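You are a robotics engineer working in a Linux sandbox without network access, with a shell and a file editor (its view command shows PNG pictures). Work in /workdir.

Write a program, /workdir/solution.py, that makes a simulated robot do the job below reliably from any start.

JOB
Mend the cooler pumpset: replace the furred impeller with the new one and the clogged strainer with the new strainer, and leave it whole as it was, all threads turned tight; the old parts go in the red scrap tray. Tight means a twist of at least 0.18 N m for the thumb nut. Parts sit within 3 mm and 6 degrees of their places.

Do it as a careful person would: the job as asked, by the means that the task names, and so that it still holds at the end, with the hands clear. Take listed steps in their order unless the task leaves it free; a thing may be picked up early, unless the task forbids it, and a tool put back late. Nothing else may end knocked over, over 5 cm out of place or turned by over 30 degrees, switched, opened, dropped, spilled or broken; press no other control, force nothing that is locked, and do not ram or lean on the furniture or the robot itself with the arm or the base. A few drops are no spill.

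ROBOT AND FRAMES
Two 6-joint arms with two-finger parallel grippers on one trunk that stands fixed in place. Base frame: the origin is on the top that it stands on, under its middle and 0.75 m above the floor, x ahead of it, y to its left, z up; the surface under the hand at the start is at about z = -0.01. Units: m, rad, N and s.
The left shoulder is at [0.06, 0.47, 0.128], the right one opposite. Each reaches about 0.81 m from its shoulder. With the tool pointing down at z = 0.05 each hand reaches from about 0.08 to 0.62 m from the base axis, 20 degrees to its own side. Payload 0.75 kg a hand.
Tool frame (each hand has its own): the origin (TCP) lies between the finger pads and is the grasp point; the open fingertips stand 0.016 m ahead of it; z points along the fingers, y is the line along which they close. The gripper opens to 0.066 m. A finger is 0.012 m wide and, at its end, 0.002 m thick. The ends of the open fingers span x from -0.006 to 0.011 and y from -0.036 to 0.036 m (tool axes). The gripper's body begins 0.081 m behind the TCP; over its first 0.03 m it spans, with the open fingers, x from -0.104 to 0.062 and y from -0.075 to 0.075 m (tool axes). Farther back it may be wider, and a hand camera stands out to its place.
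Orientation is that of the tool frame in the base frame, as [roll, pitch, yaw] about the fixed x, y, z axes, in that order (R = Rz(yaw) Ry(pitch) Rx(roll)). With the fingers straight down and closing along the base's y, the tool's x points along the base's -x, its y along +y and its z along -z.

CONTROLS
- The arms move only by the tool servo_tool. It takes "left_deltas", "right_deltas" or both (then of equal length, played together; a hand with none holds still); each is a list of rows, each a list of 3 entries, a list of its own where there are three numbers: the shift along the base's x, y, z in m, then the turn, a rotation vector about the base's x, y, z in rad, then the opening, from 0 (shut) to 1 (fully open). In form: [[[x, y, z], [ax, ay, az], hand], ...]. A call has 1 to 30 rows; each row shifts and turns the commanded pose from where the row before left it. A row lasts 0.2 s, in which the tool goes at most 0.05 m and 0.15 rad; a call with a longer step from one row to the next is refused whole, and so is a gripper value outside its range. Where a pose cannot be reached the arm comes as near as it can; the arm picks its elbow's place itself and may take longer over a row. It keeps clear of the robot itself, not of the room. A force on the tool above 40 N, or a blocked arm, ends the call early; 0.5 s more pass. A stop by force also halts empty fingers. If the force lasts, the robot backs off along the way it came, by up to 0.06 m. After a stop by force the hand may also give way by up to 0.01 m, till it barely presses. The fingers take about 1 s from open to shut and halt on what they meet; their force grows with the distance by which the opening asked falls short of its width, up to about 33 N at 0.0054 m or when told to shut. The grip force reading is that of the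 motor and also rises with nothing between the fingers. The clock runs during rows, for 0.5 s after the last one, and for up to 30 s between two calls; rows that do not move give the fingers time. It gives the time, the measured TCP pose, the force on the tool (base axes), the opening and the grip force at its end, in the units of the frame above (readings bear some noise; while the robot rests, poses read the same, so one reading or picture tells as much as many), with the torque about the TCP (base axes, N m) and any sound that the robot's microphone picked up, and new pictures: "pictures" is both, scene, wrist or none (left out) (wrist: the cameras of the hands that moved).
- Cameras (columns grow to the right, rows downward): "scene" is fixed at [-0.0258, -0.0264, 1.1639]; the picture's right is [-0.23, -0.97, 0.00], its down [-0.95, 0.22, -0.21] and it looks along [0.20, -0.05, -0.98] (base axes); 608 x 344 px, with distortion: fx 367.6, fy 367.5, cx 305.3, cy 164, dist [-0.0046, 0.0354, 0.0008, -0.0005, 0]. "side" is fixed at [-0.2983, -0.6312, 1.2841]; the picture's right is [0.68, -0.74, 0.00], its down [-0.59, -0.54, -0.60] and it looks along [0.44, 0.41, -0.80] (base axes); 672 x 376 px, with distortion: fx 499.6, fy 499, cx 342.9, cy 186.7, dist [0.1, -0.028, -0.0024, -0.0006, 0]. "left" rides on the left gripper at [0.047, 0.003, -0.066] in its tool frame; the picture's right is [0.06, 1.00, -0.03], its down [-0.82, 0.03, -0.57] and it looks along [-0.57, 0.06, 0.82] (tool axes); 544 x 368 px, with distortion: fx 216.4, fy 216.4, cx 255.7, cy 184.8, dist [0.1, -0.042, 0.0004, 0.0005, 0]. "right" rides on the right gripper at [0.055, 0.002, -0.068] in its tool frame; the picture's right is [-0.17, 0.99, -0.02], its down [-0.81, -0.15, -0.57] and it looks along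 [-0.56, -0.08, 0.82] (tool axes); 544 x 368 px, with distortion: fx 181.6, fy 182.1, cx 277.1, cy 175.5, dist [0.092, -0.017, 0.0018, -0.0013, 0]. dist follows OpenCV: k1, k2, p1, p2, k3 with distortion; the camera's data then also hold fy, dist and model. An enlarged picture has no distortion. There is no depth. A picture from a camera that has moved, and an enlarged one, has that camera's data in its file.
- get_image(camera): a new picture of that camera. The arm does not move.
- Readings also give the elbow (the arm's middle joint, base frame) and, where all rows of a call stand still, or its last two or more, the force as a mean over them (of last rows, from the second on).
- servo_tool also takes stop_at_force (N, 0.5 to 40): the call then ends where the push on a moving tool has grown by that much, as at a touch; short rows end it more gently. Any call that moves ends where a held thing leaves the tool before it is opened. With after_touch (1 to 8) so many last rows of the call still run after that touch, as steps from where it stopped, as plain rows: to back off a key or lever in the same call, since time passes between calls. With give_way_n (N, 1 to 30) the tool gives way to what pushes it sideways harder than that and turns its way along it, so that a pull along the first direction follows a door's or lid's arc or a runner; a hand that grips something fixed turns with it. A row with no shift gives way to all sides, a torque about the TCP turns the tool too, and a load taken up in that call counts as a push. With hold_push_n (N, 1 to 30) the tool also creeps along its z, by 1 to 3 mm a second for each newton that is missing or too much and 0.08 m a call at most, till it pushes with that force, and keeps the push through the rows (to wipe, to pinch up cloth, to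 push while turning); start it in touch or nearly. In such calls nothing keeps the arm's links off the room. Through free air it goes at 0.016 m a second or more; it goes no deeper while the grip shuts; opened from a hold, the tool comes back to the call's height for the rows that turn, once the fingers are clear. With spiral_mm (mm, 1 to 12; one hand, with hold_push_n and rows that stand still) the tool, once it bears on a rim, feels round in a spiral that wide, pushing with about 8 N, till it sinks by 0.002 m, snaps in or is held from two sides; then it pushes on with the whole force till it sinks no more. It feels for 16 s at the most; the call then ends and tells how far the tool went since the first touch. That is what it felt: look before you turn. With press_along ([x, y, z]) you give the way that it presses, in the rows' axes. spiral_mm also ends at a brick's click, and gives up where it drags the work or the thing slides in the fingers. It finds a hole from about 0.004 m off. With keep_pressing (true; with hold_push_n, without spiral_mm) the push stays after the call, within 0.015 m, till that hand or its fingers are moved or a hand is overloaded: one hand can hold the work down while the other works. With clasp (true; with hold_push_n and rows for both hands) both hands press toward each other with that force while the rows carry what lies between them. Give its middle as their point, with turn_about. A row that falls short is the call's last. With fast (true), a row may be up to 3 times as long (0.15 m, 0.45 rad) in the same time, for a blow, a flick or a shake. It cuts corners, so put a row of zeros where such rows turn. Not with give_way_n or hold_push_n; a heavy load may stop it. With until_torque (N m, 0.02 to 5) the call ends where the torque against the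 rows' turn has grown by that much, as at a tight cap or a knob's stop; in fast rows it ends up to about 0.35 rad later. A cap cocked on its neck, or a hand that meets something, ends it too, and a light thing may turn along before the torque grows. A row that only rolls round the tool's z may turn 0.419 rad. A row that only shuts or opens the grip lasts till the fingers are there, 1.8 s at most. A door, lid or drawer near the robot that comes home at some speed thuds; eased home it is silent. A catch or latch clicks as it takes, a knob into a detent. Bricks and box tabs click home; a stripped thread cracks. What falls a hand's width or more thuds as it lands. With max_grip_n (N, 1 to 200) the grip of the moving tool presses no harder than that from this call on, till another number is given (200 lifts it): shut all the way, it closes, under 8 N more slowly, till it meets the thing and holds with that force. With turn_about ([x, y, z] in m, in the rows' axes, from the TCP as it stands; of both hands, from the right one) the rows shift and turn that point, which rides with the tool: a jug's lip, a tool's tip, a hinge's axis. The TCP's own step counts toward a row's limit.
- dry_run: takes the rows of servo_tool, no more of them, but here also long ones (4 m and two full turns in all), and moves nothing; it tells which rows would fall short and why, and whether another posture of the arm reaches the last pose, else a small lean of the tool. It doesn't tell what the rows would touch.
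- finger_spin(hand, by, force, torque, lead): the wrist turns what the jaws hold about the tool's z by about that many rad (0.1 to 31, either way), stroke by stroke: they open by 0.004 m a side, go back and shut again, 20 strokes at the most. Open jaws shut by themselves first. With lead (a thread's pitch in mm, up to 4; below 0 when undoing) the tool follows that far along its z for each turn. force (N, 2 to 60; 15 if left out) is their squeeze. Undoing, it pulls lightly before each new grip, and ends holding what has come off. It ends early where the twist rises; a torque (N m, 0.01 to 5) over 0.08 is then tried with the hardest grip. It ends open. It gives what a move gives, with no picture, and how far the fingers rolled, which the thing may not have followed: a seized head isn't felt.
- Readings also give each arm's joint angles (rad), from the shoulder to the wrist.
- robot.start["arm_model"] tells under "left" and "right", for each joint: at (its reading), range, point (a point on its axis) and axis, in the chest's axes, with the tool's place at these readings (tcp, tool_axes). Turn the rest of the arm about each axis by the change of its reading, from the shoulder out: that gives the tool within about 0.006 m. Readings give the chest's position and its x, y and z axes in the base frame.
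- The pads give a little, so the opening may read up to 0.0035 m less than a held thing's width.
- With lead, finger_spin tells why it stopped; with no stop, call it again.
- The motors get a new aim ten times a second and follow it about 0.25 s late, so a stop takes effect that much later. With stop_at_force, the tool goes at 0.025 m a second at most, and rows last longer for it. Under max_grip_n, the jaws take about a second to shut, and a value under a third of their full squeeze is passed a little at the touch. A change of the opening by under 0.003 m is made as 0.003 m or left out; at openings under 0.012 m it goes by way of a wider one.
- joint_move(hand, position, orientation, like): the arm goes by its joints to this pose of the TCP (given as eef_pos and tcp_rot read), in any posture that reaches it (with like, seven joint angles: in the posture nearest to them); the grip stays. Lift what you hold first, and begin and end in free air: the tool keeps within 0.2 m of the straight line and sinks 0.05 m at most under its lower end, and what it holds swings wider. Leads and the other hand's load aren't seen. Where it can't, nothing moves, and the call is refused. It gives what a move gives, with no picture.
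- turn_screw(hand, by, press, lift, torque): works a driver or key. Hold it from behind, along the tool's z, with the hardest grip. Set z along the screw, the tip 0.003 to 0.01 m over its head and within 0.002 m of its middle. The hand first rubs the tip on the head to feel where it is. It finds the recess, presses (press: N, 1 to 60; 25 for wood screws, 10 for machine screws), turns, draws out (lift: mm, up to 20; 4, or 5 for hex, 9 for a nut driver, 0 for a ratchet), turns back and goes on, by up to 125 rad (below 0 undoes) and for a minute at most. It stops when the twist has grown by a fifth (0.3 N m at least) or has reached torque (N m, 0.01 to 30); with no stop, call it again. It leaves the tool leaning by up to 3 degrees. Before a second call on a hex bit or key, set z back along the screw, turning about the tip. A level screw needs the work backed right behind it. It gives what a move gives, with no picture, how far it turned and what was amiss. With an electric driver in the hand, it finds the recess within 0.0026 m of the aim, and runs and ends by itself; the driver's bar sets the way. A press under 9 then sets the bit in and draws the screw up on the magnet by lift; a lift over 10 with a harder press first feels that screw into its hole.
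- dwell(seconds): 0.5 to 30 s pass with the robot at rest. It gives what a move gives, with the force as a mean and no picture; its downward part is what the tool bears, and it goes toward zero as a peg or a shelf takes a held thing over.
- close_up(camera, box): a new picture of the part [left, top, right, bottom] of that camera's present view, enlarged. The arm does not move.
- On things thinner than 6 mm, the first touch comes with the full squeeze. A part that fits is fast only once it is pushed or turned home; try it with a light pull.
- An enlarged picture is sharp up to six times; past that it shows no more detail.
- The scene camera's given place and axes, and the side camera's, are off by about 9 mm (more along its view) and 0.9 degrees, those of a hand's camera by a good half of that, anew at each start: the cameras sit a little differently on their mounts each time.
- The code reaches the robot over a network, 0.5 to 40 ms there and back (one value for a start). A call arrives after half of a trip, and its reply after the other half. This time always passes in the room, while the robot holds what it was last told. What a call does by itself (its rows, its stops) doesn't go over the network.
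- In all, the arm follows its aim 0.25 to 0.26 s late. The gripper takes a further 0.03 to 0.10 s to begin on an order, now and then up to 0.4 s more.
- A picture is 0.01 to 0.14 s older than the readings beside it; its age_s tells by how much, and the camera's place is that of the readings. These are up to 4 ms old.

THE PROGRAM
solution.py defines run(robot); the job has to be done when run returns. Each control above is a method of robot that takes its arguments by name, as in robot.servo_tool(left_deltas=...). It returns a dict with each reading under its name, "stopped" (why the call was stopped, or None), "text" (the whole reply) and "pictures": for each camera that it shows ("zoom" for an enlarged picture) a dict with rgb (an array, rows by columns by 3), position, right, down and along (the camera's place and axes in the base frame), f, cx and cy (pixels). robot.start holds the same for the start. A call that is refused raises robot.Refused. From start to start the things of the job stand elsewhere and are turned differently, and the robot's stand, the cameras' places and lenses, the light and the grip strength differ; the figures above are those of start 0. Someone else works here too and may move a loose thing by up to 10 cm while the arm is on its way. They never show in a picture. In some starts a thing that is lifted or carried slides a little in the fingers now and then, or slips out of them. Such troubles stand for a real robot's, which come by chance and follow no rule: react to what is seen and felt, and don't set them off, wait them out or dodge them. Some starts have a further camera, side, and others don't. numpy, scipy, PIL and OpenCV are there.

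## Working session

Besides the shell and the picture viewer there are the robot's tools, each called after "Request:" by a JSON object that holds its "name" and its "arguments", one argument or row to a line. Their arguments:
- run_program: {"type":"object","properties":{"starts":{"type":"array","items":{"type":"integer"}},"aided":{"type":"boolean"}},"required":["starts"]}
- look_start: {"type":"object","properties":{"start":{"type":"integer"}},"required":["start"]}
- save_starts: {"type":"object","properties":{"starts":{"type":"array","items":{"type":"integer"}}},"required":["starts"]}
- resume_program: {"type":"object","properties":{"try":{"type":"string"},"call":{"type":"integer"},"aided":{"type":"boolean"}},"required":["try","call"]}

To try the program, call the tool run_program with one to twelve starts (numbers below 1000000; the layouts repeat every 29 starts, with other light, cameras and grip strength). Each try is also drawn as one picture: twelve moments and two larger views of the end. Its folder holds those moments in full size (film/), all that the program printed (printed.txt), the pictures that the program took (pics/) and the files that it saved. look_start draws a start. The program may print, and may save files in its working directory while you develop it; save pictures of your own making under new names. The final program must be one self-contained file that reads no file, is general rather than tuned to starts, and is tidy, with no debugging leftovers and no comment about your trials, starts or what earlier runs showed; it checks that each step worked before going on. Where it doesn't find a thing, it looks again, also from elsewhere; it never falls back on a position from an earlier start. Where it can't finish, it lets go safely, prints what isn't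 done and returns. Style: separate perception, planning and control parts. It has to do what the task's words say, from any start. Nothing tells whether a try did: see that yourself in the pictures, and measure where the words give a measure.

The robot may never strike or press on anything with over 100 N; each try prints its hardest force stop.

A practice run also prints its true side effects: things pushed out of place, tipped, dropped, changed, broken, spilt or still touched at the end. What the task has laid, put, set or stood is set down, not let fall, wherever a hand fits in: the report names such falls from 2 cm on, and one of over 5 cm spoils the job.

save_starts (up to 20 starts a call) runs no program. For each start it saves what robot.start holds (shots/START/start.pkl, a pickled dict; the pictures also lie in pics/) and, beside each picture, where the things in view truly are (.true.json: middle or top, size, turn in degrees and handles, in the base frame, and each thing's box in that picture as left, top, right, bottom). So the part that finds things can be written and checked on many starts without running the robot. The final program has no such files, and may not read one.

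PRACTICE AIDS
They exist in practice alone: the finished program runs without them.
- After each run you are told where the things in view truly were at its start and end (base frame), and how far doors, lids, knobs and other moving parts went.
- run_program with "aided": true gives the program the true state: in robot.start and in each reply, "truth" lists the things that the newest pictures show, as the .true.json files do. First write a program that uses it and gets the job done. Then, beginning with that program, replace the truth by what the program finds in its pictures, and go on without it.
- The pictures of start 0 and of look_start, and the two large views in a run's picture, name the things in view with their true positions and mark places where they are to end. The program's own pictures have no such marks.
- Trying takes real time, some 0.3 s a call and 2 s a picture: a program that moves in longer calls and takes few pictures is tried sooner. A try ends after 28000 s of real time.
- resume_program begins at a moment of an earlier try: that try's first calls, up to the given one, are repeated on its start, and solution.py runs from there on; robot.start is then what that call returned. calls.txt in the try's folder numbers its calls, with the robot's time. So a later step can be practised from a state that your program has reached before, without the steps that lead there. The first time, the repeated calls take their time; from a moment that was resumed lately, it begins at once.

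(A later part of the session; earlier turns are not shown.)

```bash
cd /workdir && cat src/h_job.py | head -520
```

```text
# ======================================================================================
# Control: what a hand does with a part
# ======================================================================================

END_OF_ROLL = 2.7
SNUG, FIRM, TIGHT = 0.17, 0.28, 0.36   # twists as the wrist reads them, friction included
SEATED = 1.8


class Worker:
    """One hand at work on the bench."""

    def __init__(self, hand, bench):
        self.hand, self.bench = hand, bench
        self.vantages = cycle([(0.06, 0.0), (0.10, 1.2), (0.10, -1.2)])   # heights and rolls for a first look

    # ---- moving about

    def travel(self, target, without=None):
        hand = self.hand
        load = apply(hand.hold, hand.held.bounds) if hand.held else None
        obstacles = Obstacles(self.bench.heights(without or hand.held))
        hand.glide(*plan_route(hand.model, hand.tool, target, obstacles, load))

    def stand_back(self):
        if length(self.hand.error(self.hand.rest)[:3]) > 0.03:
            self.travel(self.hand.rest)

    def withdraw(self):
        """Get clear after a mishap; what is loose in the fingers stays in them."""
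        hand = self.hand
        hand.relax()
        if hand.held is None or hand.held.mounted:
            hand.grip(hand.width + 0.008 * (hand.opening == 0))
        if hand.tool[2, 3] < hand.rest[2, 3] - 0.05:
            hand.glide(up(0.04) @ hand.tool, pace=0.008)

    def prepare(self):
        hand = self.hand
        hand.glide(up(max(0.0, 0.3 - hand.tool[2, 3])) @ hand.tool, hand.rest)
        hand.grip(0.04)
        for turn in (0.0, 0.8, -0.8, 1.6, -1.6, 2.4):
            hand.roll(turn)
            if hand.calibrate():
                return
        raise Trouble(f"the {hand.side} camera does not show its fingers")

    # ---- looking

    def watch_pump(self, part=None, frame=None, reach=0.0):
        """Find the pump anew, and return the view, which also shows a part that is at this frame."""
        hand, stack = self.hand, self.bench.stack(part)
        points = apply(hand.pump, corners(32, 60, 0, 25) * self.bench.scale * MM)
        view = hand.view(np.vstack([points, apply(frame, part.bounds)]) if part else points, reach / 2)
        view.obstacles = [(part.shape, frame)] if part else []
        fit = refine(view, stack, hand.pump, 5, spread=(0.005,) * 3 + (0.02,) * 3)
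        if reach or fit.support < 0.5:
            fit = max(fit, find_near(view, stack, hand.pump, max(reach, 0.012)), key=Fit.score)
        if fit.score() < 0.45 and reach < 0.05:
            return self.watch_pump(part, frame, 0.05)
        if fit.score() < 0.35:
            raise Trouble("the pump is not where it should be")
        hand.pump = fit.frame
        view.obstacles = [(stack, hand.pump), (casing_shade(self.bench.scale), hand.pump)]
        return view

    def meet_pump(self):
        """Find the pump with this hand's camera."""
        hand, bench = self.hand, self.bench
        hand.pump, (height, roll) = bench.pump, next(self.vantages)
        hand.grip(0.066)
        self.travel(viewpoint(hand.model, apply(hand.pump, [0, 0, 0.06 * bench.scale + height])) @ spin(roll))
        self.watch_pump(reach=0.07)
        hand.glide(viewpoint(hand.model, apply(hand.pump, [0, 0, 0.06 * bench.scale + 0.04])))
        self.watch_pump(reach=0.015)

    def gauge_scale(self):
        """The pump's true scale, from two views with the camera on opposite sides."""
        hand, eyes, rays = self.hand, [], []
        for roll in (-1.4, 1.4):
            hand.roll(roll)
            eyes.append(self.watch_pump(reach=0.012).camera[:3, 3])
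            rays.append(hand.pump[:3, 3] - eyes[-1])
        base, spread = eyes[1] - eyes[0], rays[0] - rays[1]
        return self.bench.scale * np.clip(base @ spread / (spread @ spread), 0.96, 1.04)

    def watch_mounted(self, part, rises=(0.0,), reach=0.0):
        """Measure how high a part sits on the pump."""
        hand = self.hand
        view = self.watch_pump(part, hand.pump @ up(rises[-1] * part.unit) @ part.perch(), reach)
        spread = (0.001, 0.001, 0.005, 0.04, 0.04, 0.1)
        fit = max((refine(view, part.shape, hand.pump @ up(rise * part.unit) @ part.perch(), 6, spread=spread)
                   for rise in rises), key=Fit.score)
        if fit.support < 0.4:
            raise Trouble(f"the {part.name} is not seen on the pump")
        part.rise = offset(hand.pump @ part.seat(), fit.frame)[2] / part.unit
        return fit.frame

    def seek_on_pump(self, part):
        """See whether a part that has slipped from the fingers has come to rest on the pump."""
        hand, entry = self.hand, part.kind.entry - part.kind.seat
        part.mounted, part.askew = False, np.eye(4)
        if length(gap(hand.tool, hand.pump)[:2]) > 0.1:
            return
        hand.grip(0.066)
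        turns, best = leans(range(-36, 37, 12), range(-20, 31, 10) if part.kind.symmetry else [0]), Fit(None)
        for roll in (0.0, 1.4, -1.4):
            self.travel(viewpoint(hand.model, apply(hand.pump @ part.seat(entry), [0, 0, 0.09])) @ spin(roll))
            view = self.watch_pump(part, hand.pump @ part.seat(entry / 2), 0.03)
            guesses = [hand.pump @ part.seat(rise) @ turn for rise in np.arange(0, entry + 6, 6) for turn in turns]
            fit = search(view, part.shape, guesses, 0.02, LEANING, 14)
            fit.frame = inverse(hand.pump @ part.seat()) @ fit.frame
            best = max(best, fit, key=Fit.score) if fit.frame[2, 3] > -0.0025 else best
            if best.score() > 0.64:
                break
        if best.score() > 0.55:
            part.mounted, part.rise = True, best.frame[2, 3] / part.unit
            part.askew = up(-best.frame[2, 3]) @ best.frame

    def watch_held(self, view=None):
        """Measure how the part lies in the fingers."""
        hand, part = self.hand, self.hand.held
        frame = hand.tool @ hand.hold
        view = view or hand.view(apply(frame, part.bounds))
        spread = (0.003, 0.003, 0.003, 0.04, 0.04, 0.04)
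        fit = refine(view, part.shape, frame, 6, spread=spread)
        if fit.support < 0.55 or length(gap(frame, fit.frame)[:3]) > 0.002:
            guesses = [hand.tool @ up(depth * MM) @ pitch(tilt * DEG) @ hand.hold
                       for depth in (-4, 0, 4, 8) for tilt in range(-18, 19, 6)]
            fit = max(fit, search(view, part.shape, guesses, 0.008, spread), key=Fit.score)
        if fit.support < 0.35:
            raise Trouble(f"the {part.name} is not seen in the fingers")
        hand.hold = inverse(hand.tool) @ fit.frame

    def watch_over_pump(self, reach=0.0):
        """Measure how high the held part is above its seat, and return the view."""
        hand, part = self.hand, self.hand.held
        view = self.watch_pump(part, hand.tool @ hand.hold, reach)
        self.watch_held(view)
        part.rise = offset(hand.pump @ part.seat(), hand.tool @ hand.hold)[2] / part.unit
        return view

    def cover_stays(self):
        """Whether the light cover, not the dark casing, shows below the strainer that is being lifted."""
        hand, strainer, cover = self.hand, self.hand.held, self.bench.parts["cover"]
        view = self.watch_over_pump()
        frame, outline = hand.tool @ hand.hold, cover.shape.samples[:, :3] * [1, 1, 0] * cover.unit
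        view.obstacles = []
        basket = view.brightness(apply(frame @ up(STRAINER.height * cover.unit), 0.3 * outline))
        view.obstacles = [(strainer.shape, frame), (cover.shape, frame @ inverse(strainer.seat()))]
        return view.brightness(apply(hand.pump @ up(0.003), outline)) > 0.65 * basket

    def watch_loose(self, part, frame, reach):
        """Measure where a part rests on the table."""
        view, to_map = self.hand.view(apply(frame, part.bounds), reach), self.hand.mapped(np.eye(4))
        view.obstacles = [(self.bench.stack(), inverse(to_map) @ self.bench.pump)]
        ground, tilt = part.resting(to_map @ frame)
        ground = inverse(to_map) @ ground
        prior = frame if tilt else pose(frame[:3, 3], ground[:3, :3])
        fit = refine(view, part.shape, frame, 6, prior, LYING if tilt % 180 else UPRIGHT)
        if fit.support < 0.6:
            grounds = [up(height * MM) @ ground for height in (-9, 0, 9)]
            fit = max(fit, find_resting(view, part, grounds, reach), key=Fit.score)
        if 0.4 < fit.support < 0.6:
            guesses = [frame @ turn for turn in leans((-8, 0, 8), (-6, 0, 6))]
            fit = max(fit, search(view, part.shape, guesses, reach, LEANING), key=Fit.score)
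        if fit.score() < 0.4:
            raise Trouble(f"the {part.name} is not where it was")
        part.frame = to_map @ fit.frame
        return fit.frame

    # ---- taking

    def open_for(self, part, grasp=DOWN):
        self.hand.grip(part.girth(grasp) + (0.009 if part.kind is NUT and part.mounted else 0.014))

    def close_on(self, part, frame, force=200):
        hand = self.hand
        hand.relax()
        hand.grip(0, force)
        if abs(hand.width + 0.001 - part.girth(inverse(frame) @ hand.tool)) > 0.004:
            raise Trouble(f"the fingers missed the {part.name}")
        hand.held, hand.hold = part, inverse(hand.tool) @ frame

    def approach(self, part, grasp):
        """Bring the open fingers to just above a loose part, and return where it is."""
        hand = self.hand
        frame = hand.expect(part.frame)
        self.open_for(part, grasp)
        self.travel(up(0.065) @ frame @ grasp, part)
        seen = self.watch_loose(part, frame, 0.03)
        if length(gap(frame, seen)[:3]) > 0.03 or length(gap(frame, seen)[3:]) > 0.3:
            raise Trouble(f"the {part.name} has been moved")
        hand.settle(up(0.026) @ seen @ grasp, tolerance(1.5, 3, 1.5, 2), tries=3)
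        return self.watch_loose(part, seen, 0.008)

    def push(self, part, grasp, place):
        hand, way = self.hand, place.frame[:3, 3] - part.frame[:3, 3]
        seen = self.approach(part, grasp)
        hand.grip(0)
        hand.settle(seen @ grasp, tolerance(2, 1.5, 2, 3))
        end = pose(way @ hand.mapped(np.eye(4))[:3, :3]) @ seen @ grasp
        hand.glide(end, up(0.03) @ end, pace=0.004)

    def pick_up(self, part, grasp):
        hand, seen = self.hand, self.approach(part, grasp)
        hand.settle(seen @ grasp, tolerance(1, 1.2, 1, 2))
        self.close_on(part, seen)
        hand.glide(up(0.02) @ hand.tool, pace=0.01)
        part.frame = None
        self.watch_held()

    def go_over(self, part, grasp):
        """Bring the open fingers to just above a part on the pump."""
        hand = self.hand
        self.open_for(part)
        self.travel(up(0.045) @ hand.pump @ part.perch() @ grasp, part)
        self.watch_mounted(part, (3.0, 0.0), 0.015)
        hand.settle(up(0.025) @ hand.pump @ part.perch() @ grasp, tolerance(1.5, 3, 1.5, 2), tries=3)
        frame = self.watch_mounted(part)
        hand.settle(up(0.023) @ frame @ grasp, tolerance(1.8, 6, 2, 3), tries=3)
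        return frame

    def take_off(self, part, grasp):
        hand = self.hand
        frame = self.go_over(part, grasp)
        hand.settle(frame @ grasp, tolerance(0.9, 1.2, 1, 2))
        self.close_on(part, frame)
        if part.kind is STRAINER and not part.is_askew():
            self.part_from_cover(part)
        self.draw_off(part)

    def pull_up(self, way):
        hand = self.hand
        way = hand.feed(up(way) @ hand.tool, 0.005, step=0.003, push=8.0)
        for _ in range(4):
            way = hand.heave(way) if way > 0.002 else way
            if way < 0.002:
                return
            hand.relax()
        raise Trouble(f"the {hand.held.name} does not come off")

    def part_from_cover(self, strainer):
        """Slide the strainer off just above the studs, so that they hold back the cover if it clings."""
        hand = self.hand
        seated, rise = up(-strainer.rise * strainer.unit) @ hand.tool, 12.0
        self.pull_up(max(7 - strainer.rise, 0.1) * strainer.unit)
        hand.feed(up(rise * strainer.unit) @ seated, 0.007, step=0.001)
        for force in (30, -30) * 5:
            rise = max(rise + 1.5, 16.5) if self.cover_stays() else rise + 0.5
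            hand.feed(up(rise * strainer.unit) @ seated, 0.007, step=0.001)
            if hand.shove(force):
                return
        raise Trouble(f"the {strainer.name} does not part from the cover")

    def draw_off(self, part):
        hand = self.hand
        self.pull_up(max(part.kind.entry - part.kind.seat - part.rise, 0) * part.unit + 0.004)
        part.mounted, part.askew = False, np.eye(4)
        hand.glide(up(0.012) @ hand.tool, pace=0.01)
        self.watch_held()

    # ---- putting down

    def let_go(self):
        hand = self.hand
        hand.relax()
        self.open_for(hand.held, inverse(hand.hold))
        hand.glide(up(0.032) @ hand.tool, pace=0.008)

    def set_down(self, place):
        hand, part, tray = self.hand, self.hand.held, self.bench.tray
        frame = place.frame
        if place.where == "tray":
            local = inverse(tray.frame) @ frame
            for height in (0.11, 0.07, 0.07, 0.07):
                self.travel(up(height) @ hand.expect(tray.frame @ local) @ inverse(hand.hold))
                if tray.follow(TopView(hand.overview(), TRAY_RIM)) < 0.012 and height < 0.1:
                    break
            frame = tray.frame @ local
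        self.travel(up(0.04) @ hand.expect(frame) @ inverse(hand.hold))
        self.watch_held()
        goal = hand.expect(frame) @ inverse(hand.hold)
        hand.glide(up(0.03) @ goal, up(0.016) @ goal, pace=0.01)
        if hand.feed(up(-0.016) @ goal, 0.005, push=4.0) < 0.001:
            raise Trouble(f"nothing bears the {part.name}")
        frame = hand.tool @ hand.hold
        part.frame = hand.mapped(frame)
        self.let_go()
        self.watch_loose(part, frame, 0.012)

    def fit_on(self, place):
        part = self.hand.held
        self.thread_on(part, inverse(self.bench.pump) @ place.frame)
        self.press_home(part)

    def thread_on(self, part, seat):
        """Start the held part on its shaft or studs."""
        hand, entry = self.hand, part.kind.entry - part.kind.seat

        def above(height, aside=(0, 0)):
            return hand.pump @ pose([*aside, entry * part.unit + height]) @ seat @ inverse(hand.hold)

        def watch_depth():
            self.watch_over_pump()
            return (entry - part.rise) * part.unit

        self.travel(above(0.028))
        self.watch_over_pump(0.015)
        limits = tolerance(0.6, 2.0, 1.2, 0.6 if part.kind.ears else 2.5)
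        for attempt in range(14):
            aside = 0.0003 * np.sqrt(max(attempt - 2, 0)) * np.array([np.cos(2.4 * attempt), np.sin(2.4 * attempt)])
            hand.glide(above(0.009), pace=0.008)
            self.watch_over_pump()
            hand.settle(above(0.004, aside), limits, hand.hold[:3, 3])
            self.watch_over_pump()
            hand.feed(above(-0.005, aside), 0.0035, hand.hold[:3, 3], steer=True, push=8.0)
            depth = watch_depth()
            if part.kind is IMPELLER and 0.001 < depth < 0.004:
                hand.heave(-0.006, most=26.0)
                depth = watch_depth()
            part.mounted = depth > (0.004 if part.kind is IMPELLER else 0.003)
            if part.mounted:
                return
            hand.relax()
            self.pull_up(0.006 + max(depth, 0))
            self.watch_over_pump()
        raise Trouble(f"the {part.name} does not go on")

    def press_home(self, part):
        """Push a part down its shaft or studs as far as it goes, and let go of it."""
        hand = self.hand
        hand.feed(up(-0.024) @ hand.tool, 0.005, push=6.0)
        self.watch_over_pump()
        for count, push in enumerate(part.kind.pushes):
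            if part.rise > SEATED - 0.4 or (part.kind is IMPELLER and not count):
                hand.heave(-part.rise * part.unit - 0.012, most=push)
                hand.relax()
                self.watch_over_pump()
        rise = part.rise
        self.let_go()
        self.watch_mounted(part, (-rise, 0.0))
        if 0 < part.rise - rise < 2.5:
            part.rise = rise

    # ---- threads

    def nut_grasp(self, nut, roll):
        """The grasp of a nut on the pump with the wrist at this angle."""
        grasp = grasp_of(nut, 0.0)
        return grasp @ spin(roll - self.hand.model.solve(self.hand.pump @ nut.perch() @ grasp)[5])

    def grip_nut(self, nut, roll, force):
        hand = self.hand
        self.open_for(nut)
        hand.roll(roll)
        frame = hand.pump @ nut.perch()
        hand.settle(frame @ self.nut_grasp(nut, roll), tolerance(0.8, 2, 1, 9), tries=4)
        self.close_on(nut, frame, force)

    def unscrew(self, nut):
        hand = self.hand
        self.go_over(nut, self.nut_grasp(nut, END_OF_ROLL))
        for _ in range(16):
            self.grip_nut(nut, END_OF_ROLL, 200 if nut.rise < 0.6 else 16)
            start = hand.tool[2, 3]
            hand.roll(-END_OF_ROLL)
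            nut.rise += 0.8 * THREAD_PITCH
            if nut.rise > 0.7 * THREAD_LENGTH:
                hand.feed(up(0.009) @ hand.tool, 0.005, step=0.003, push=8.0)
                if hand.tool[2, 3] > start + 0.004:
                    self.watch_over_pump()
                    if nut.rise > THREAD_LENGTH + 2.5:
                        hand.grip(0)
                        return self.draw_off(nut)
                hand.relax()
            self.watch_mounted(nut)
        raise Trouble(f"the {nut.name} does not come off its thread")

    def screw_down(self, nut):
        """Turn a nut down; says whether it came tight on its seat."""
        hand, tight = self.hand, False
        self.go_over(nut, self.nut_grasp(nut, -END_OF_ROLL))
        for _ in range(14):
            starting = nut.rise > 0.7 * THREAD_LENGTH
            self.grip_nut(nut, -END_OF_ROLL, 12 if starting else 200)
            if starting:
                hand.feed(up(-0.008) @ hand.tool, 0.0015, step=0.001)
            tight = self.wind(2 * END_OF_ROLL if nut.rise > 3.0 else 0.3)
            nut.rise -= 0.5 * THREAD_PITCH
            self.watch_mounted(nut)
            if tight:
                break
        self.let_go()
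        return tight and nut.rise < SEATED + 0.7

    def wind(self, stride):
        """Turn the held nut by one stroke, feeling its twist after each stride; says whether it is tight."""
        hand, firm = self.hand, 0
        while hand.command[5] < END_OF_ROLL - 0.1:
            aim = hand.angles[5] + hand.wound[5] + (0.06 if hand.effort[5] > SNUG else stride)
            if hand.roll(min(aim, END_OF_ROLL), rest=2):
                return False
            firm += hand.effort[5] > FIRM
            if firm > (1 if hand.effort[5] > TIGHT else 6):
                return True
        return False


# ======================================================================================
# The job
# ======================================================================================

class Job:
    def __init__(self, robot):
        self.setbacks = (Trouble, robot.Refused)
        self.bench = Bench(robot)
        self.hands = [Hand(robot, "left"), Hand(robot, "right")]
        self.workers = {hand: Worker(hand, self.bench) for hand in self.hands}

    def steps(self):
        return [("look over the bench", self.look_over),
                ("take off the right nut", self.remove_nut, "right nut"),
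                ("take off the left nut", self.remove_nut, "left nut"),
                ("scrap the clogged strainer", self.scrap, "clogged strainer"),
                ("take off the cover", self.move, "cover", "table"),
                ("scrap the furred impeller", self.scrap, "clogged strainer", "furred impeller"),
                ("fit the new impeller", self.move, "new impeller", "pump"),
                ("put the cover back", self.move, "cover", "pump"),
                ("fit the new strainer", self.move, "new strainer", "pump"),
                ("put the right nut on", self.move, "right nut", "pump"),
                ("turn the right nut tight", self.fasten_nut, "right nut"),
                ("put the left nut on", self.move, "left nut", "pump"),
                ("turn the left nut tight", self.fasten_nut, "left nut"),
                ("see that the old parts lie in the tray", self.scrap, "clogged strainer", "furred impeller")]

    def survey(self):
        for worker in self.workers.values():
            worker.stand_back()
        self.bench.survey()

    def nearest_hand(self, frame):
        return min(self.hands, key=lambda hand: length(hand.model.wrist(hand.expect(frame) @ DOWN)))

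    def find(self, name, spot):
        """Look for a thing from above and, failing that, with the hands' cameras."""
        if spot(self.bench.scene):
            return
        for hand in reversed(self.hands):
            found = False
            for tool in lookouts(hand, Obstacles(self.bench.heights())):
                self.workers[hand].travel(tool)
                found = spot(hand)
                if found:
                    break
            self.survey()
            if found or spot(self.bench.scene):
                return
        raise Trouble(f"the {name} is nowhere to be seen")

    def look_over(self):
        bench = self.bench
        for worker in self.workers.values():
            worker.prepare()
        bench.survey()
        self.find("pump", bench.spot_pump)
        first = self.nearest_hand(bench.pump)
        for hand in sorted(self.hands, key=lambda hand: hand is not first):
            worker = self.workers[hand]
            worker.meet_pump()
            if hand is first:
                bench.scale = worker.gauge_scale()
                bench.parts = pumpset(bench.scale)
                worker.watch_pump(reach=0.012)
            worker.stand_back()
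        shift = pose((np.mean([hand.pump[:3, 3] for hand in self.hands], axis=0) - bench.pump[:3, 3]) * [1, 1, 0])
        bench.scene.correction, bench.pump = shift @ bench.scene.correction, shift @ bench.pump
        bench.pump[2, 3] = TABLE + RIM_HEIGHT * MM * bench.scale
        for hand in self.hands:
            hand.register(hand.pump, bench.pump)
        bench.survey()
        self.find("scrap tray", bench.spot_tray)
        for part in bench.parts.values():
            if not part.mounted:
                self.find(part.name, lambda eye: bench.spot_part(eye, part))

    def places(self, part, where, hands):
        bench = self.bench
        if where == "pump":
            count = 1 if part.kind is COVER else part.kind.symmetry or 12
            return turned([Place(bench.pump @ part.seat(), "pump")], count)
        if where == "tray":
            others = [disc for other in bench.parts.values() if other is not part and bench.in_tray(other)
                      for disc in other.discs(inverse(bench.tray.frame) @ other.frame)]
            places = tray_places(bench.tray, part, others)
            return [place._replace(frame=place.frame @ part.posture(tilt), cost=place.cost + tilt / 30)
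                    for tilt in part.kind.tilts for place in places]
        return turned(self.parking(part, hands))

    def parking(self, part, hands):
        bench = self.bench
        free = bench.seen & (bench.heights() == 0) & (distance_from(bench.pump[:3, 3]) > 0.11)
        return parking_places(free, part, (bench.pump @ part.seat())[:3, 3], hands)

    def park(self, hand):
        """Put what a hand holds on the table, upright if its grasp allows."""
        part = hand.held
        targets = [Place(frame @ part.posture(tilt), where, cost + tilt)
                   for frame, where, cost in self.places(part, "table", [hand]) for tilt in part.kind.tilts]
        carry = plan_delivery(hand, part, inverse(hand.hold), targets, Obstacles(self.bench.heights(part)))
        if not carry.hand:
            raise Trouble(f"no place for the {part.name} is within reach")
        self.workers[hand].set_down(carry.target)

    def remove_nut(self, name):
        nut = self.bench.parts[name]
        if nut.is_askew():
            self.move(name, "table")
        elif nut.mounted:
            self.survey()
```

```bash
cd /workdir && sed -n 520,640p src/h_job.py; cat src/e_table.py
```

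```text
            self.survey()
            hand = self.nearest_hand(self.bench.pump @ nut.seat())
            self.workers[hand].unscrew(nut)
            self.park(hand)

    def fasten_nut(self, name):
        nut = self.bench.parts[name]
        self.move(name, "pump")
        hand = self.nearest_hand(self.bench.pump @ nut.seat())
        for other in self.hands:
            if other is not hand:
                self.workers[other].stand_back()
        if not self.workers[hand].screw_down(nut):
            self.remove_nut(name)
            raise Trouble(f"the {name} did not run down its thread")

    def place_of(self, part):
        return Place(self.bench.pump @ part.perch(), "pump") if part.mounted else Place(part.frame, "table")

    def plan(self, part, where, toll):
        bench, (left, right), source = self.bench, self.hands, self.place_of(part)
        targets = self.places(part, where, [self.nearest_hand(source.frame)])
        stops = [stop for hands in ([left, right], [left], [right]) for stop in self.parking(part, hands)]
        obstacles = Obstacles(bench.heights(part))
        carry = plan_relay(self.hands, part, source, targets, stops, obstacles, toll)
        if not carry.hand and not part.mounted:
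            carry = plan_push(self.hands, part, bench.pump, obstacles)
        if not carry.hand:
            raise Trouble(f"the {part.name} is out of reach")
        return carry

    def carry_out(self, part, carry):
        """Each pose counts among the hand's mishaps until it has worked."""
        worker, mishaps = self.workers[carry.hand], carry.hand.mishaps
        mishaps.append(self.place_of(part).frame @ carry.grasp)
        if carry.pushed:
            worker.push(part, carry.grasp, carry.target)
        else:
            (worker.take_off if part.mounted else worker.pick_up)(part, carry.grasp)
            mishaps[-1] = carry.target.frame @ carry.grasp
            (worker.fit_on if carry.target.where == "pump" else worker.set_down)(carry.target)
        mishaps.pop()

    def is_at(self, part, where):
        if where == "pump":
            return part.mounted and not part.is_askew() and (part.kind is NUT or part.rise < SEATED)
        return not part.mounted and (where == "table" or self.bench.in_tray(part))

    def move(self, name, where):
        part = self.bench.parts[name]
        for toll in (10, 15, 30, 100, 100, 100):
            if where != "tray" and self.is_at(part, where):
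                return
            self.survey()
            if not part.mounted:
                self.find(name, lambda eye: self.bench.spot_part(eye, part))
            if self.is_at(part, where):
                return
            self.carry_out(part, self.plan(part, where, toll))
        raise Trouble(f"the {name} can't be brought to the {where}")

    def scrap(self, *names):
        for name in names:
            self.move(name, "tray")

    def recover(self):
        """Empty the hands and stand back."""
        for hand, worker in self.workers.items():
            worker.withdraw()
            if hand.lost:
                worker.seek_on_pump(hand.lost)
                hand.lost = None
            if hand.held:
                self.park(hand)
            worker.stand_back()

    def attempt(self, text, action, *arguments):
        """Do a step, trying again after a mishap; says whether it got done."""
        for hand in self.hands:
            hand.mishaps.clear()
        for _ in range(6):
            try:
                action(*arguments)
                return True
            except self.setbacks as trouble:
                print(f"Trying to {text}: {trouble}.")
            for _ in range(3):
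                try:
                    self.recover()
                    break
                except self.setbacks as trouble:
                    print(f"Trying to get clear: {trouble}.")
        return False


def run(robot):
    job = Job(robot)
    steps = job.steps()
    while steps and job.attempt(*steps[0]):
        steps.pop(0)
    print("Not done: " + "; ".join(step[0] for step in steps) + "." if steps else "The pumpset is mended.")
# ======================================================================================
# Perception: the table from above, and the things on it
# ======================================================================================

TABLE = -0.006
TRAY_RIM = 0.029
CELL = 0.003
GRID = np.dstack(np.meshgrid(np.arange(-0.06, 0.70, CELL), np.arange(-0.63, 0.63, CELL), indexing="ij"))
UPRIGHT = (0.03, 0.03, 0.008, 0.03, 0.03, 0.3)
LYING = (0.008, 0.03, 0.03, 0.3, 0.03, 0.05)
LEANING = (0.01, 0.01, 0.01, 0.2, 0.2, 0.2)


def cell_of(points):
    cells = np.round((np.asarray(points)[..., :2] - GRID[0, 0]) / CELL).astype(int)
    return tuple(np.moveaxis(np.clip(cells, 0, np.array(GRID.shape[:2]) - 1), -1, 0))


def distance_from(point):
    return np.hypot(GRID[..., 0] - point[0], GRID[..., 1] - point[1])


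def depth_in(mask):
    """How far each cell lies inside a mask."""
    return cv2.distanceTransform(mask.astype(np.uint8), cv2.DIST_L2, 5).clip(0, 1000) * CELL


def rectangle(frame, half_x, half_y):
    local = np.abs((GRID - frame[:2, 3]) @ frame[:2, :2])
    return (local[..., 0] < half_x) & (local[..., 1] < half_y)


def smooth(layer, width):
    return cv2.GaussianBlur(layer.astype(np.float32), (0, 0), width / CELL)


class TopView:
    """Pictures laid flat on the table's grid, with their colours told against the table's own."""

    def __init__(self, views, height=0.0):
        self.seen = np.zeros(GRID.shape[:2], bool)
        rgb = np.zeros(GRID.shape[:2] + (3,), np.float32)
        points = np.dstack([GRID, np.full(GRID.shape[:2], TABLE + height)])
        for view in views:
            rays = points - view.camera[:3, 3]
            shown = (rays @ view.camera[:3, 2] > 0.03) & (np.linalg.norm(rays, axis=2) < -3 * rays[..., 2])
            shown &= view.shows(points.reshape(-1, 3)).reshape(shown.shape)
            rgb[shown] = sample(cv2.GaussianBlur(view.rgb, (0, 0), 0.8), view.project(points))[shown]
            self.seen |= shown
        red, green, blue = cv2.split(np.log(rgb + 15))
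        self.tint = np.dstack([(red + green + blue) / 3, red - green, green - blue])
        if self.seen.sum() > 500:
            self.tint -= self._background()
        self.tint[~self.seen] = 0

    def _background(self):
        x, y = GRID[..., 0] - 0.3, GRID[..., 1]
        terms = np.dstack([np.ones_like(x), x, y, x * x, x * y, y * y])
        known, tint = terms[self.seen][::7], self.tint[self.seen][::7]
        grey = np.exp(-(tint[:, 1:] ** 2).sum(1) / 0.3 ** 2)
        scatter = np.array([0.2, 0.05, 0.05])
        likeness = [grey * np.exp(-(((tint - one) / scatter) ** 2).sum(1)) for one in tint[::len(tint) // 60]]
        weight = max(likeness, key=np.sum)
        for _ in range(8):
            normal = known.T * weight @ known + np.diag([1e-9] + [3e-4 * weight.sum()] * 5)
            factors = np.linalg.solve(normal, known.T * weight @ tint)
            weight = np.exp(-(((tint - known @ factors) / scatter) ** 2).sum(1))
        return terms @ factors

    def cluttered(self):
        """Cells that do not show bare table."""
        tint = smooth(self.tint, CELL)
        relief = np.hypot(*np.gradient(tint[..., 0]))
        odd = (np.hypot(tint[..., 1], tint[..., 2]) > 0.12) | (tint[..., 0] > 0.3) | (relief > 0.05)
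        odd = ndimage.binary_fill_holes(ndimage.binary_closing(odd & (depth_in(self.seen) > 0.01), iterations=2))
        return ndimage.binary_opening(odd)

    def leaflet(self):
        """Cells that a large, light thing covers."""
        light = (self.tint[..., 0] > 0.25) & (np.hypot(self.tint[..., 1], self.tint[..., 2]) < 0.3)
        labels, _ = ndimage.label(ndimage.binary_opening(light & (GRID[..., 0] > 0.05)))
        large = np.bincount(labels.ravel()) * CELL ** 2 > 0.007
        grown = depth_in(~large[labels] | (labels == 0)) < 0.06
        return depth_in(ndimage.binary_fill_holes(grown)) > 0.05

    def red(self):
        tint = smooth(self.tint, CELL / 2)
        return (tint[..., 1] > 0.25) & (tint[..., 1] > 1.15 * tint[..., 2])

    def spots(self, colour, radius, count, allowed=True):
        """The middles of the patches of about this radius that stand out most in this colour."""
        match = np.clip(self.tint @ colour, 0, 1.2) * allowed
        score = smooth(match, 0.6 * radius) - smooth(match, 1.4 * radius)
        peaks = np.argwhere((score == ndimage.maximum_filter(score, int(2 * radius / CELL))) & (score > 0.025))
        peaks = sorted(map(tuple, peaks), key=lambda cell: -score[cell])
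        return [np.r_[GRID[cell], TABLE] for cell in peaks[:count]]


class Tray:
    """The scrap tray: a rectangle whose frame lies on the table with x along its longer side."""

    def __init__(self, frame, size):
        self.frame, self.size = frame, size

    @staticmethod
    def find(top):
        labels, count = ndimage.label(ndimage.binary_opening(ndimage.binary_fill_holes(top.red()), iterations=3))
        if not count:
            return None
        cells = GRID[labels == np.bincount(labels.ravel())[1:].argmax() + 1]
        middle, size, angle = cv2.minAreaRect(cells.astype(np.float32))
        if min(size) < 0.11 or max(size) > 0.3 or len(cells) * CELL ** 2 < 0.75 * size[0] * size[1]:
            return None
        turn = angle * DEG + (size[0] < size[1]) * np.pi / 2
        return Tray(pose([*middle, TABLE]) @ spin(turn), np.array([max(size), min(size)]) - 0.006)

    def follow(self, top):
        """Fit the tray to another view; returns how far it has moved."""
        evidence = np.where(top.red(), 1.0, -0.7 * top.seen).astype(np.float32)
        steps = np.arange(-55, 56) * CELL
        window = np.dstack(np.meshgrid(steps, steps, indexing="ij"))
        reluctance = 600 * np.minimum(distance_from(self.frame[:3, 3]), 0.1)
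        options = []
        for turn in np.arange(-45, 46, 3) * DEG:
            axes = (self.frame @ spin(turn))[:3, :3]
            inside = (np.abs(window @ axes[:2, :2]) < self.size / 2).all(2).astype(np.float32)
            score = smooth(cv2.filter2D(evidence, -1, inside, borderType=cv2.BORDER_CONSTANT), CELL)
            score -= reluctance + 60 * abs(turn)
            cell = np.unravel_index(score.argmax(), score.shape)
            options.append((score[cell] / inside.sum(), pose([*GRID[cell], TABLE], axes)))
        share, frame = max(options, key=lambda option: option[0])
        if share < 0.1:
            raise Trouble("the scrap tray is out of sight")
        moved, self.frame = gap(self.frame, frame), frame
        return length(moved[:3]) + 0.06 * length(moved[3:])


def find_pump(view, place):
    """The whole pumpset near a place on the table: its fit and its scale."""
    shape = pump_shape(1.0, [part for part in pumpset(1.0).values() if part.mounted])
    eye = view.camera[:3, 3]
    guesses = [pose(eye + (place - eye) / scale) @ up(RIM_HEIGHT * MM) @ spin(yaw * DEG)
               for scale in (0.92, 0.98, 1.04, 1.10, 1.16) for yaw in range(-90, 90, 6)]
    fit = search(view, shape, guesses, 0.07, (0.1, 0.1, 0.1, 0.015, 0.015, 0.1), keep=4)
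    foot = apply(fit.frame, [0, 0, -RIM_HEIGHT * MM])
    scale = (TABLE - eye[2]) / (foot[2] - eye[2])
    fit.frame = pose(eye + (foot - eye) * scale) @ up(RIM_HEIGHT * MM * scale) @ spin(yaw_of(fit.frame))
    return fit, scale


def find_near(view, shape, frame, reach):
    """A large shape near a pose; if it may be far off, it may also be turned and tilted more."""
    if reach < 0.02:
        guesses = [up(z * MM) @ frame @ spin(yaw * DEG) for z, yaw in product((-5, 0, 5), (-2, 0, 2))]
        return search(view, shape, guesses, reach, (0.02,) * 3 + (0.03,) * 3, 3)
    turns = leans((-5, 0, 5), range(-9, 10, 3))
    best = Fit(frame)
    for x, y in sorted(product((0, -0.4 * reach, 0.4 * reach), repeat=2), key=length):
        guesses = [pose([x, y, z * MM]) @ frame @ turn for z, turn in product(range(-16, 17, 8), turns)]
        best = max(best, search(view, shape, guesses, reach / 2, (0.02,) * 3 + (0.08,) * 3, 10), key=Fit.score)
        if best.score() > 0.58:
            break
    return best


def find_resting(view, part, grounds, reach):
    """A part that rests near one of these frames on the table, however it is turned or tipped."""
    fits = []
    for tilt in part.kind.tilts:
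        period = 360 // part.kind.symmetry if part.kind.symmetry else 1
        turns = [spin(heading * DEG) @ part.posture(tilt) @ spin(yaw * DEG)
                 for heading in (range(0, 360, 12) if tilt % 180 else [0])
                 for yaw in np.arange(-period / 2, period / 2, 20 if tilt % 180 else 7.5)]
        spread = LYING if tilt % 180 else UPRIGHT
        fits += [search(view, part.shape, [ground @ turn for turn in turns], reach, spread, 5) for ground in grounds]
        if max(fit.score() for fit in fits) > 0.72:
            break
    return max(fits, key=Fit.score)


class SceneCamera:
    def __init__(self, robot):
        self.robot, self.picture = robot, robot.start["pictures"]["scene"]
        self.correction = np.eye(4)

    def map_view(self, points, margin=0.0):
        camera = self.correction @ camera_pose(self.picture)
        reply = self.robot.close_up(camera="scene", box=zoom_box(self.picture, camera, points, margin))
        return View(reply["pictures"]["zoom"], camera)

    def overview(self):
        return [self.map_view(corners(0.33, 0.31, TABLE, TABLE) + [0.33, y, 0]) for y in (-0.28, 0.28)]


class Bench:
    """What is known of the table and the things on it."""

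    def __init__(self, robot):
        self.scene = SceneCamera(robot)
        self.pump, self.scale, self.parts = None, 1.0, {}
        self.tray = None
        self.seen = self.clutter = self.leaflet = np.zeros(GRID.shape[:2], bool)

    def survey(self):
        self.views = self.scene.overview()
        top = TopView(self.views)
        self.seen, self.clutter, self.leaflet = top.seen, top.cluttered(), top.leaflet()
        if self.pump is not None:
            self.leaflet &= distance_from(self.pump[:3, 3]) > 0.13
        self.spot_tray(self.scene)

    def _overview(self, eye):
        return self.views if eye is self.scene else eye.overview()

    def spot_tray(self, eye):
        tray = Tray.find(TopView(self._overview(eye), TRAY_RIM))
        if tray and (self.tray is None or (tray.size > self.tray.size - 0.015).all()):
            self.tray = tray
        return tray is not None

    def spot_pump(self, eye):
        allowed = ~self.leaflet & ~self.tray_cells(0.015)
        for place in TopView(self._overview(eye)).spots(YELLOWISH, 0.08, 4, allowed):
            fit, scale = find_pump(eye.map_view(corners(0.1, 0.1, 0, 0.15) + place), place)
            if fit.support > 0.5 and fit.count > 300 and 0.85 < scale < 1.25:
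                self.pump, self.scale, self.parts = fit.frame, scale, pumpset(scale)
                return True
        return False

    def spot_part(self, eye, part):
        allowed = ~self.leaflet & (distance_from(self.pump[:3, 3]) > 0.05)
        for other in self.parts.values():
            if other is not part and other.frame is not None:
                for middle, radius in other.discs(other.frame):
                    allowed &= distance_from(middle) > radius + 0.01
        top = TopView(self._overview(eye), 0.5 * part.kind.height * part.unit)
        allowed &= ~(top.red() & self.tray_cells(0.015))
        places, ground = top.spots(part.colour, part.kind.radius * part.unit, 6, allowed), np.eye(4)
        if part.frame is not None:
            ground = part.resting(part.frame)[0]
            places.insert(0, np.r_[ground[:2, 3], TABLE])
        if part.kind is NUT:
            around = [apply(self.pump @ spin(turn * DEG), [0, 0.07 * self.scale, 0]) for turn in range(0, 360, 36)]
            places += [np.r_[place[:2], TABLE] for place in around]
        for place in places:
            place[2] += FOOT_HEIGHT * part.unit * self.foot_cells()[cell_of(place)]
            view = eye.map_view(corners(part.extent, part.extent, 0, 0.04) + place, 0.025)
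            view.obstacles.append((self.stack(), self.pump))
            fit = find_resting(view, part, [pose(place, ground[:3, :3])], 0.025)
            if fit.support > 0.58 and fit.count > 70:
                level = TABLE + FOOT_HEIGHT * part.unit * self.foot_cells()[cell_of(part.middle(fit.frame))]
                part.frame = up(level - part.lowest(fit.frame)) @ fit.frame
                return True
        return False

    def stack(self, without=None):
        return pump_shape(self.scale, [part for part in self.parts.values() if part.mounted and part is not without])

    def foot_cells(self):
        return rectangle(self.pump, 58 * self.scale * MM, 82 * self.scale * MM)

    def tray_cells(self, margin=0.0):
        if self.tray is None:
            return np.zeros(GRID.shape[:2], bool)
        return rectangle(self.tray.frame, *(self.tray.size / 2 + margin))

    def in_tray(self, part):
        return part.frame is not None and self.tray_cells(-0.015)[cell_of(part.frame[:3, 3])]

    def heights(self, without=None):
        """How high things may stand over each cell."""
        heights = 0.05 * self.clutter
        heights[self.tray_cells(0.015)] = TRAY_RIM
        heights[self.tray_cells(-0.012)] = 0.004
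        unit = self.scale * MM
        if self.pump is not None:
            points = apply(inverse(self.pump), np.dstack([GRID, 0 * heights + TABLE])[self.clutter])
            eye = apply(inverse(self.pump), self.views[0].camera[:3, 3])
            heights[self.clutter] = np.where(self.stack().blocks(points, eye, 12), 0.004, heights[self.clutter])
        for part in sorted(self.parts.values(), key=lambda part: part is not without):
            for middle, radius in part.discs(part.frame) if part.frame is not None else ():
                margin, height = (0.03, 0) if part is without else (0.003, part.kind.height * unit + 0.004)
                heights[distance_from(middle) < radius + margin] = height
        layers = [(self.leaflet, np.minimum(0.03 + 3 * depth_in(self.leaflet), 0.28)),
                  (distance_from([0, 0]) < 0.055, 0.04), (distance_from([0, 0]) < 0.03, 1.0),
                  ((GRID[..., 0] < 0.16) & (np.abs(GRID[..., 1]) > 0.36), 0.08)]
        if self.pump is not None:
            top = max([STUD_TOP] + [part.kind.seat + part.rise + part.kind.height
                                    for part in self.parts.values() if part.mounted and part is not without])
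            layers += [(self.foot_cells(), FOOT_HEIGHT * unit), (rectangle(self.pump, 11 * unit, 100 * unit), 0.005),
                       (distance_from(self.pump[:3, 3]) < 46 * unit, 33 * unit),
                       (distance_from(self.pump[:3, 3]) < 35 * unit, (RIM_HEIGHT + min(top, 38)) * unit),
                       (rectangle(self.pump, 13 * unit, 63 * unit), (RIM_HEIGHT + top) * unit),
                       (rectangle(self.pump @ pose([35 * unit, 0, 0]), 35 * unit, 9 * unit), RIM_HEIGHT * unit)]
        return np.max([heights] + [cells * height for cells, height in layers], axis=0)
```

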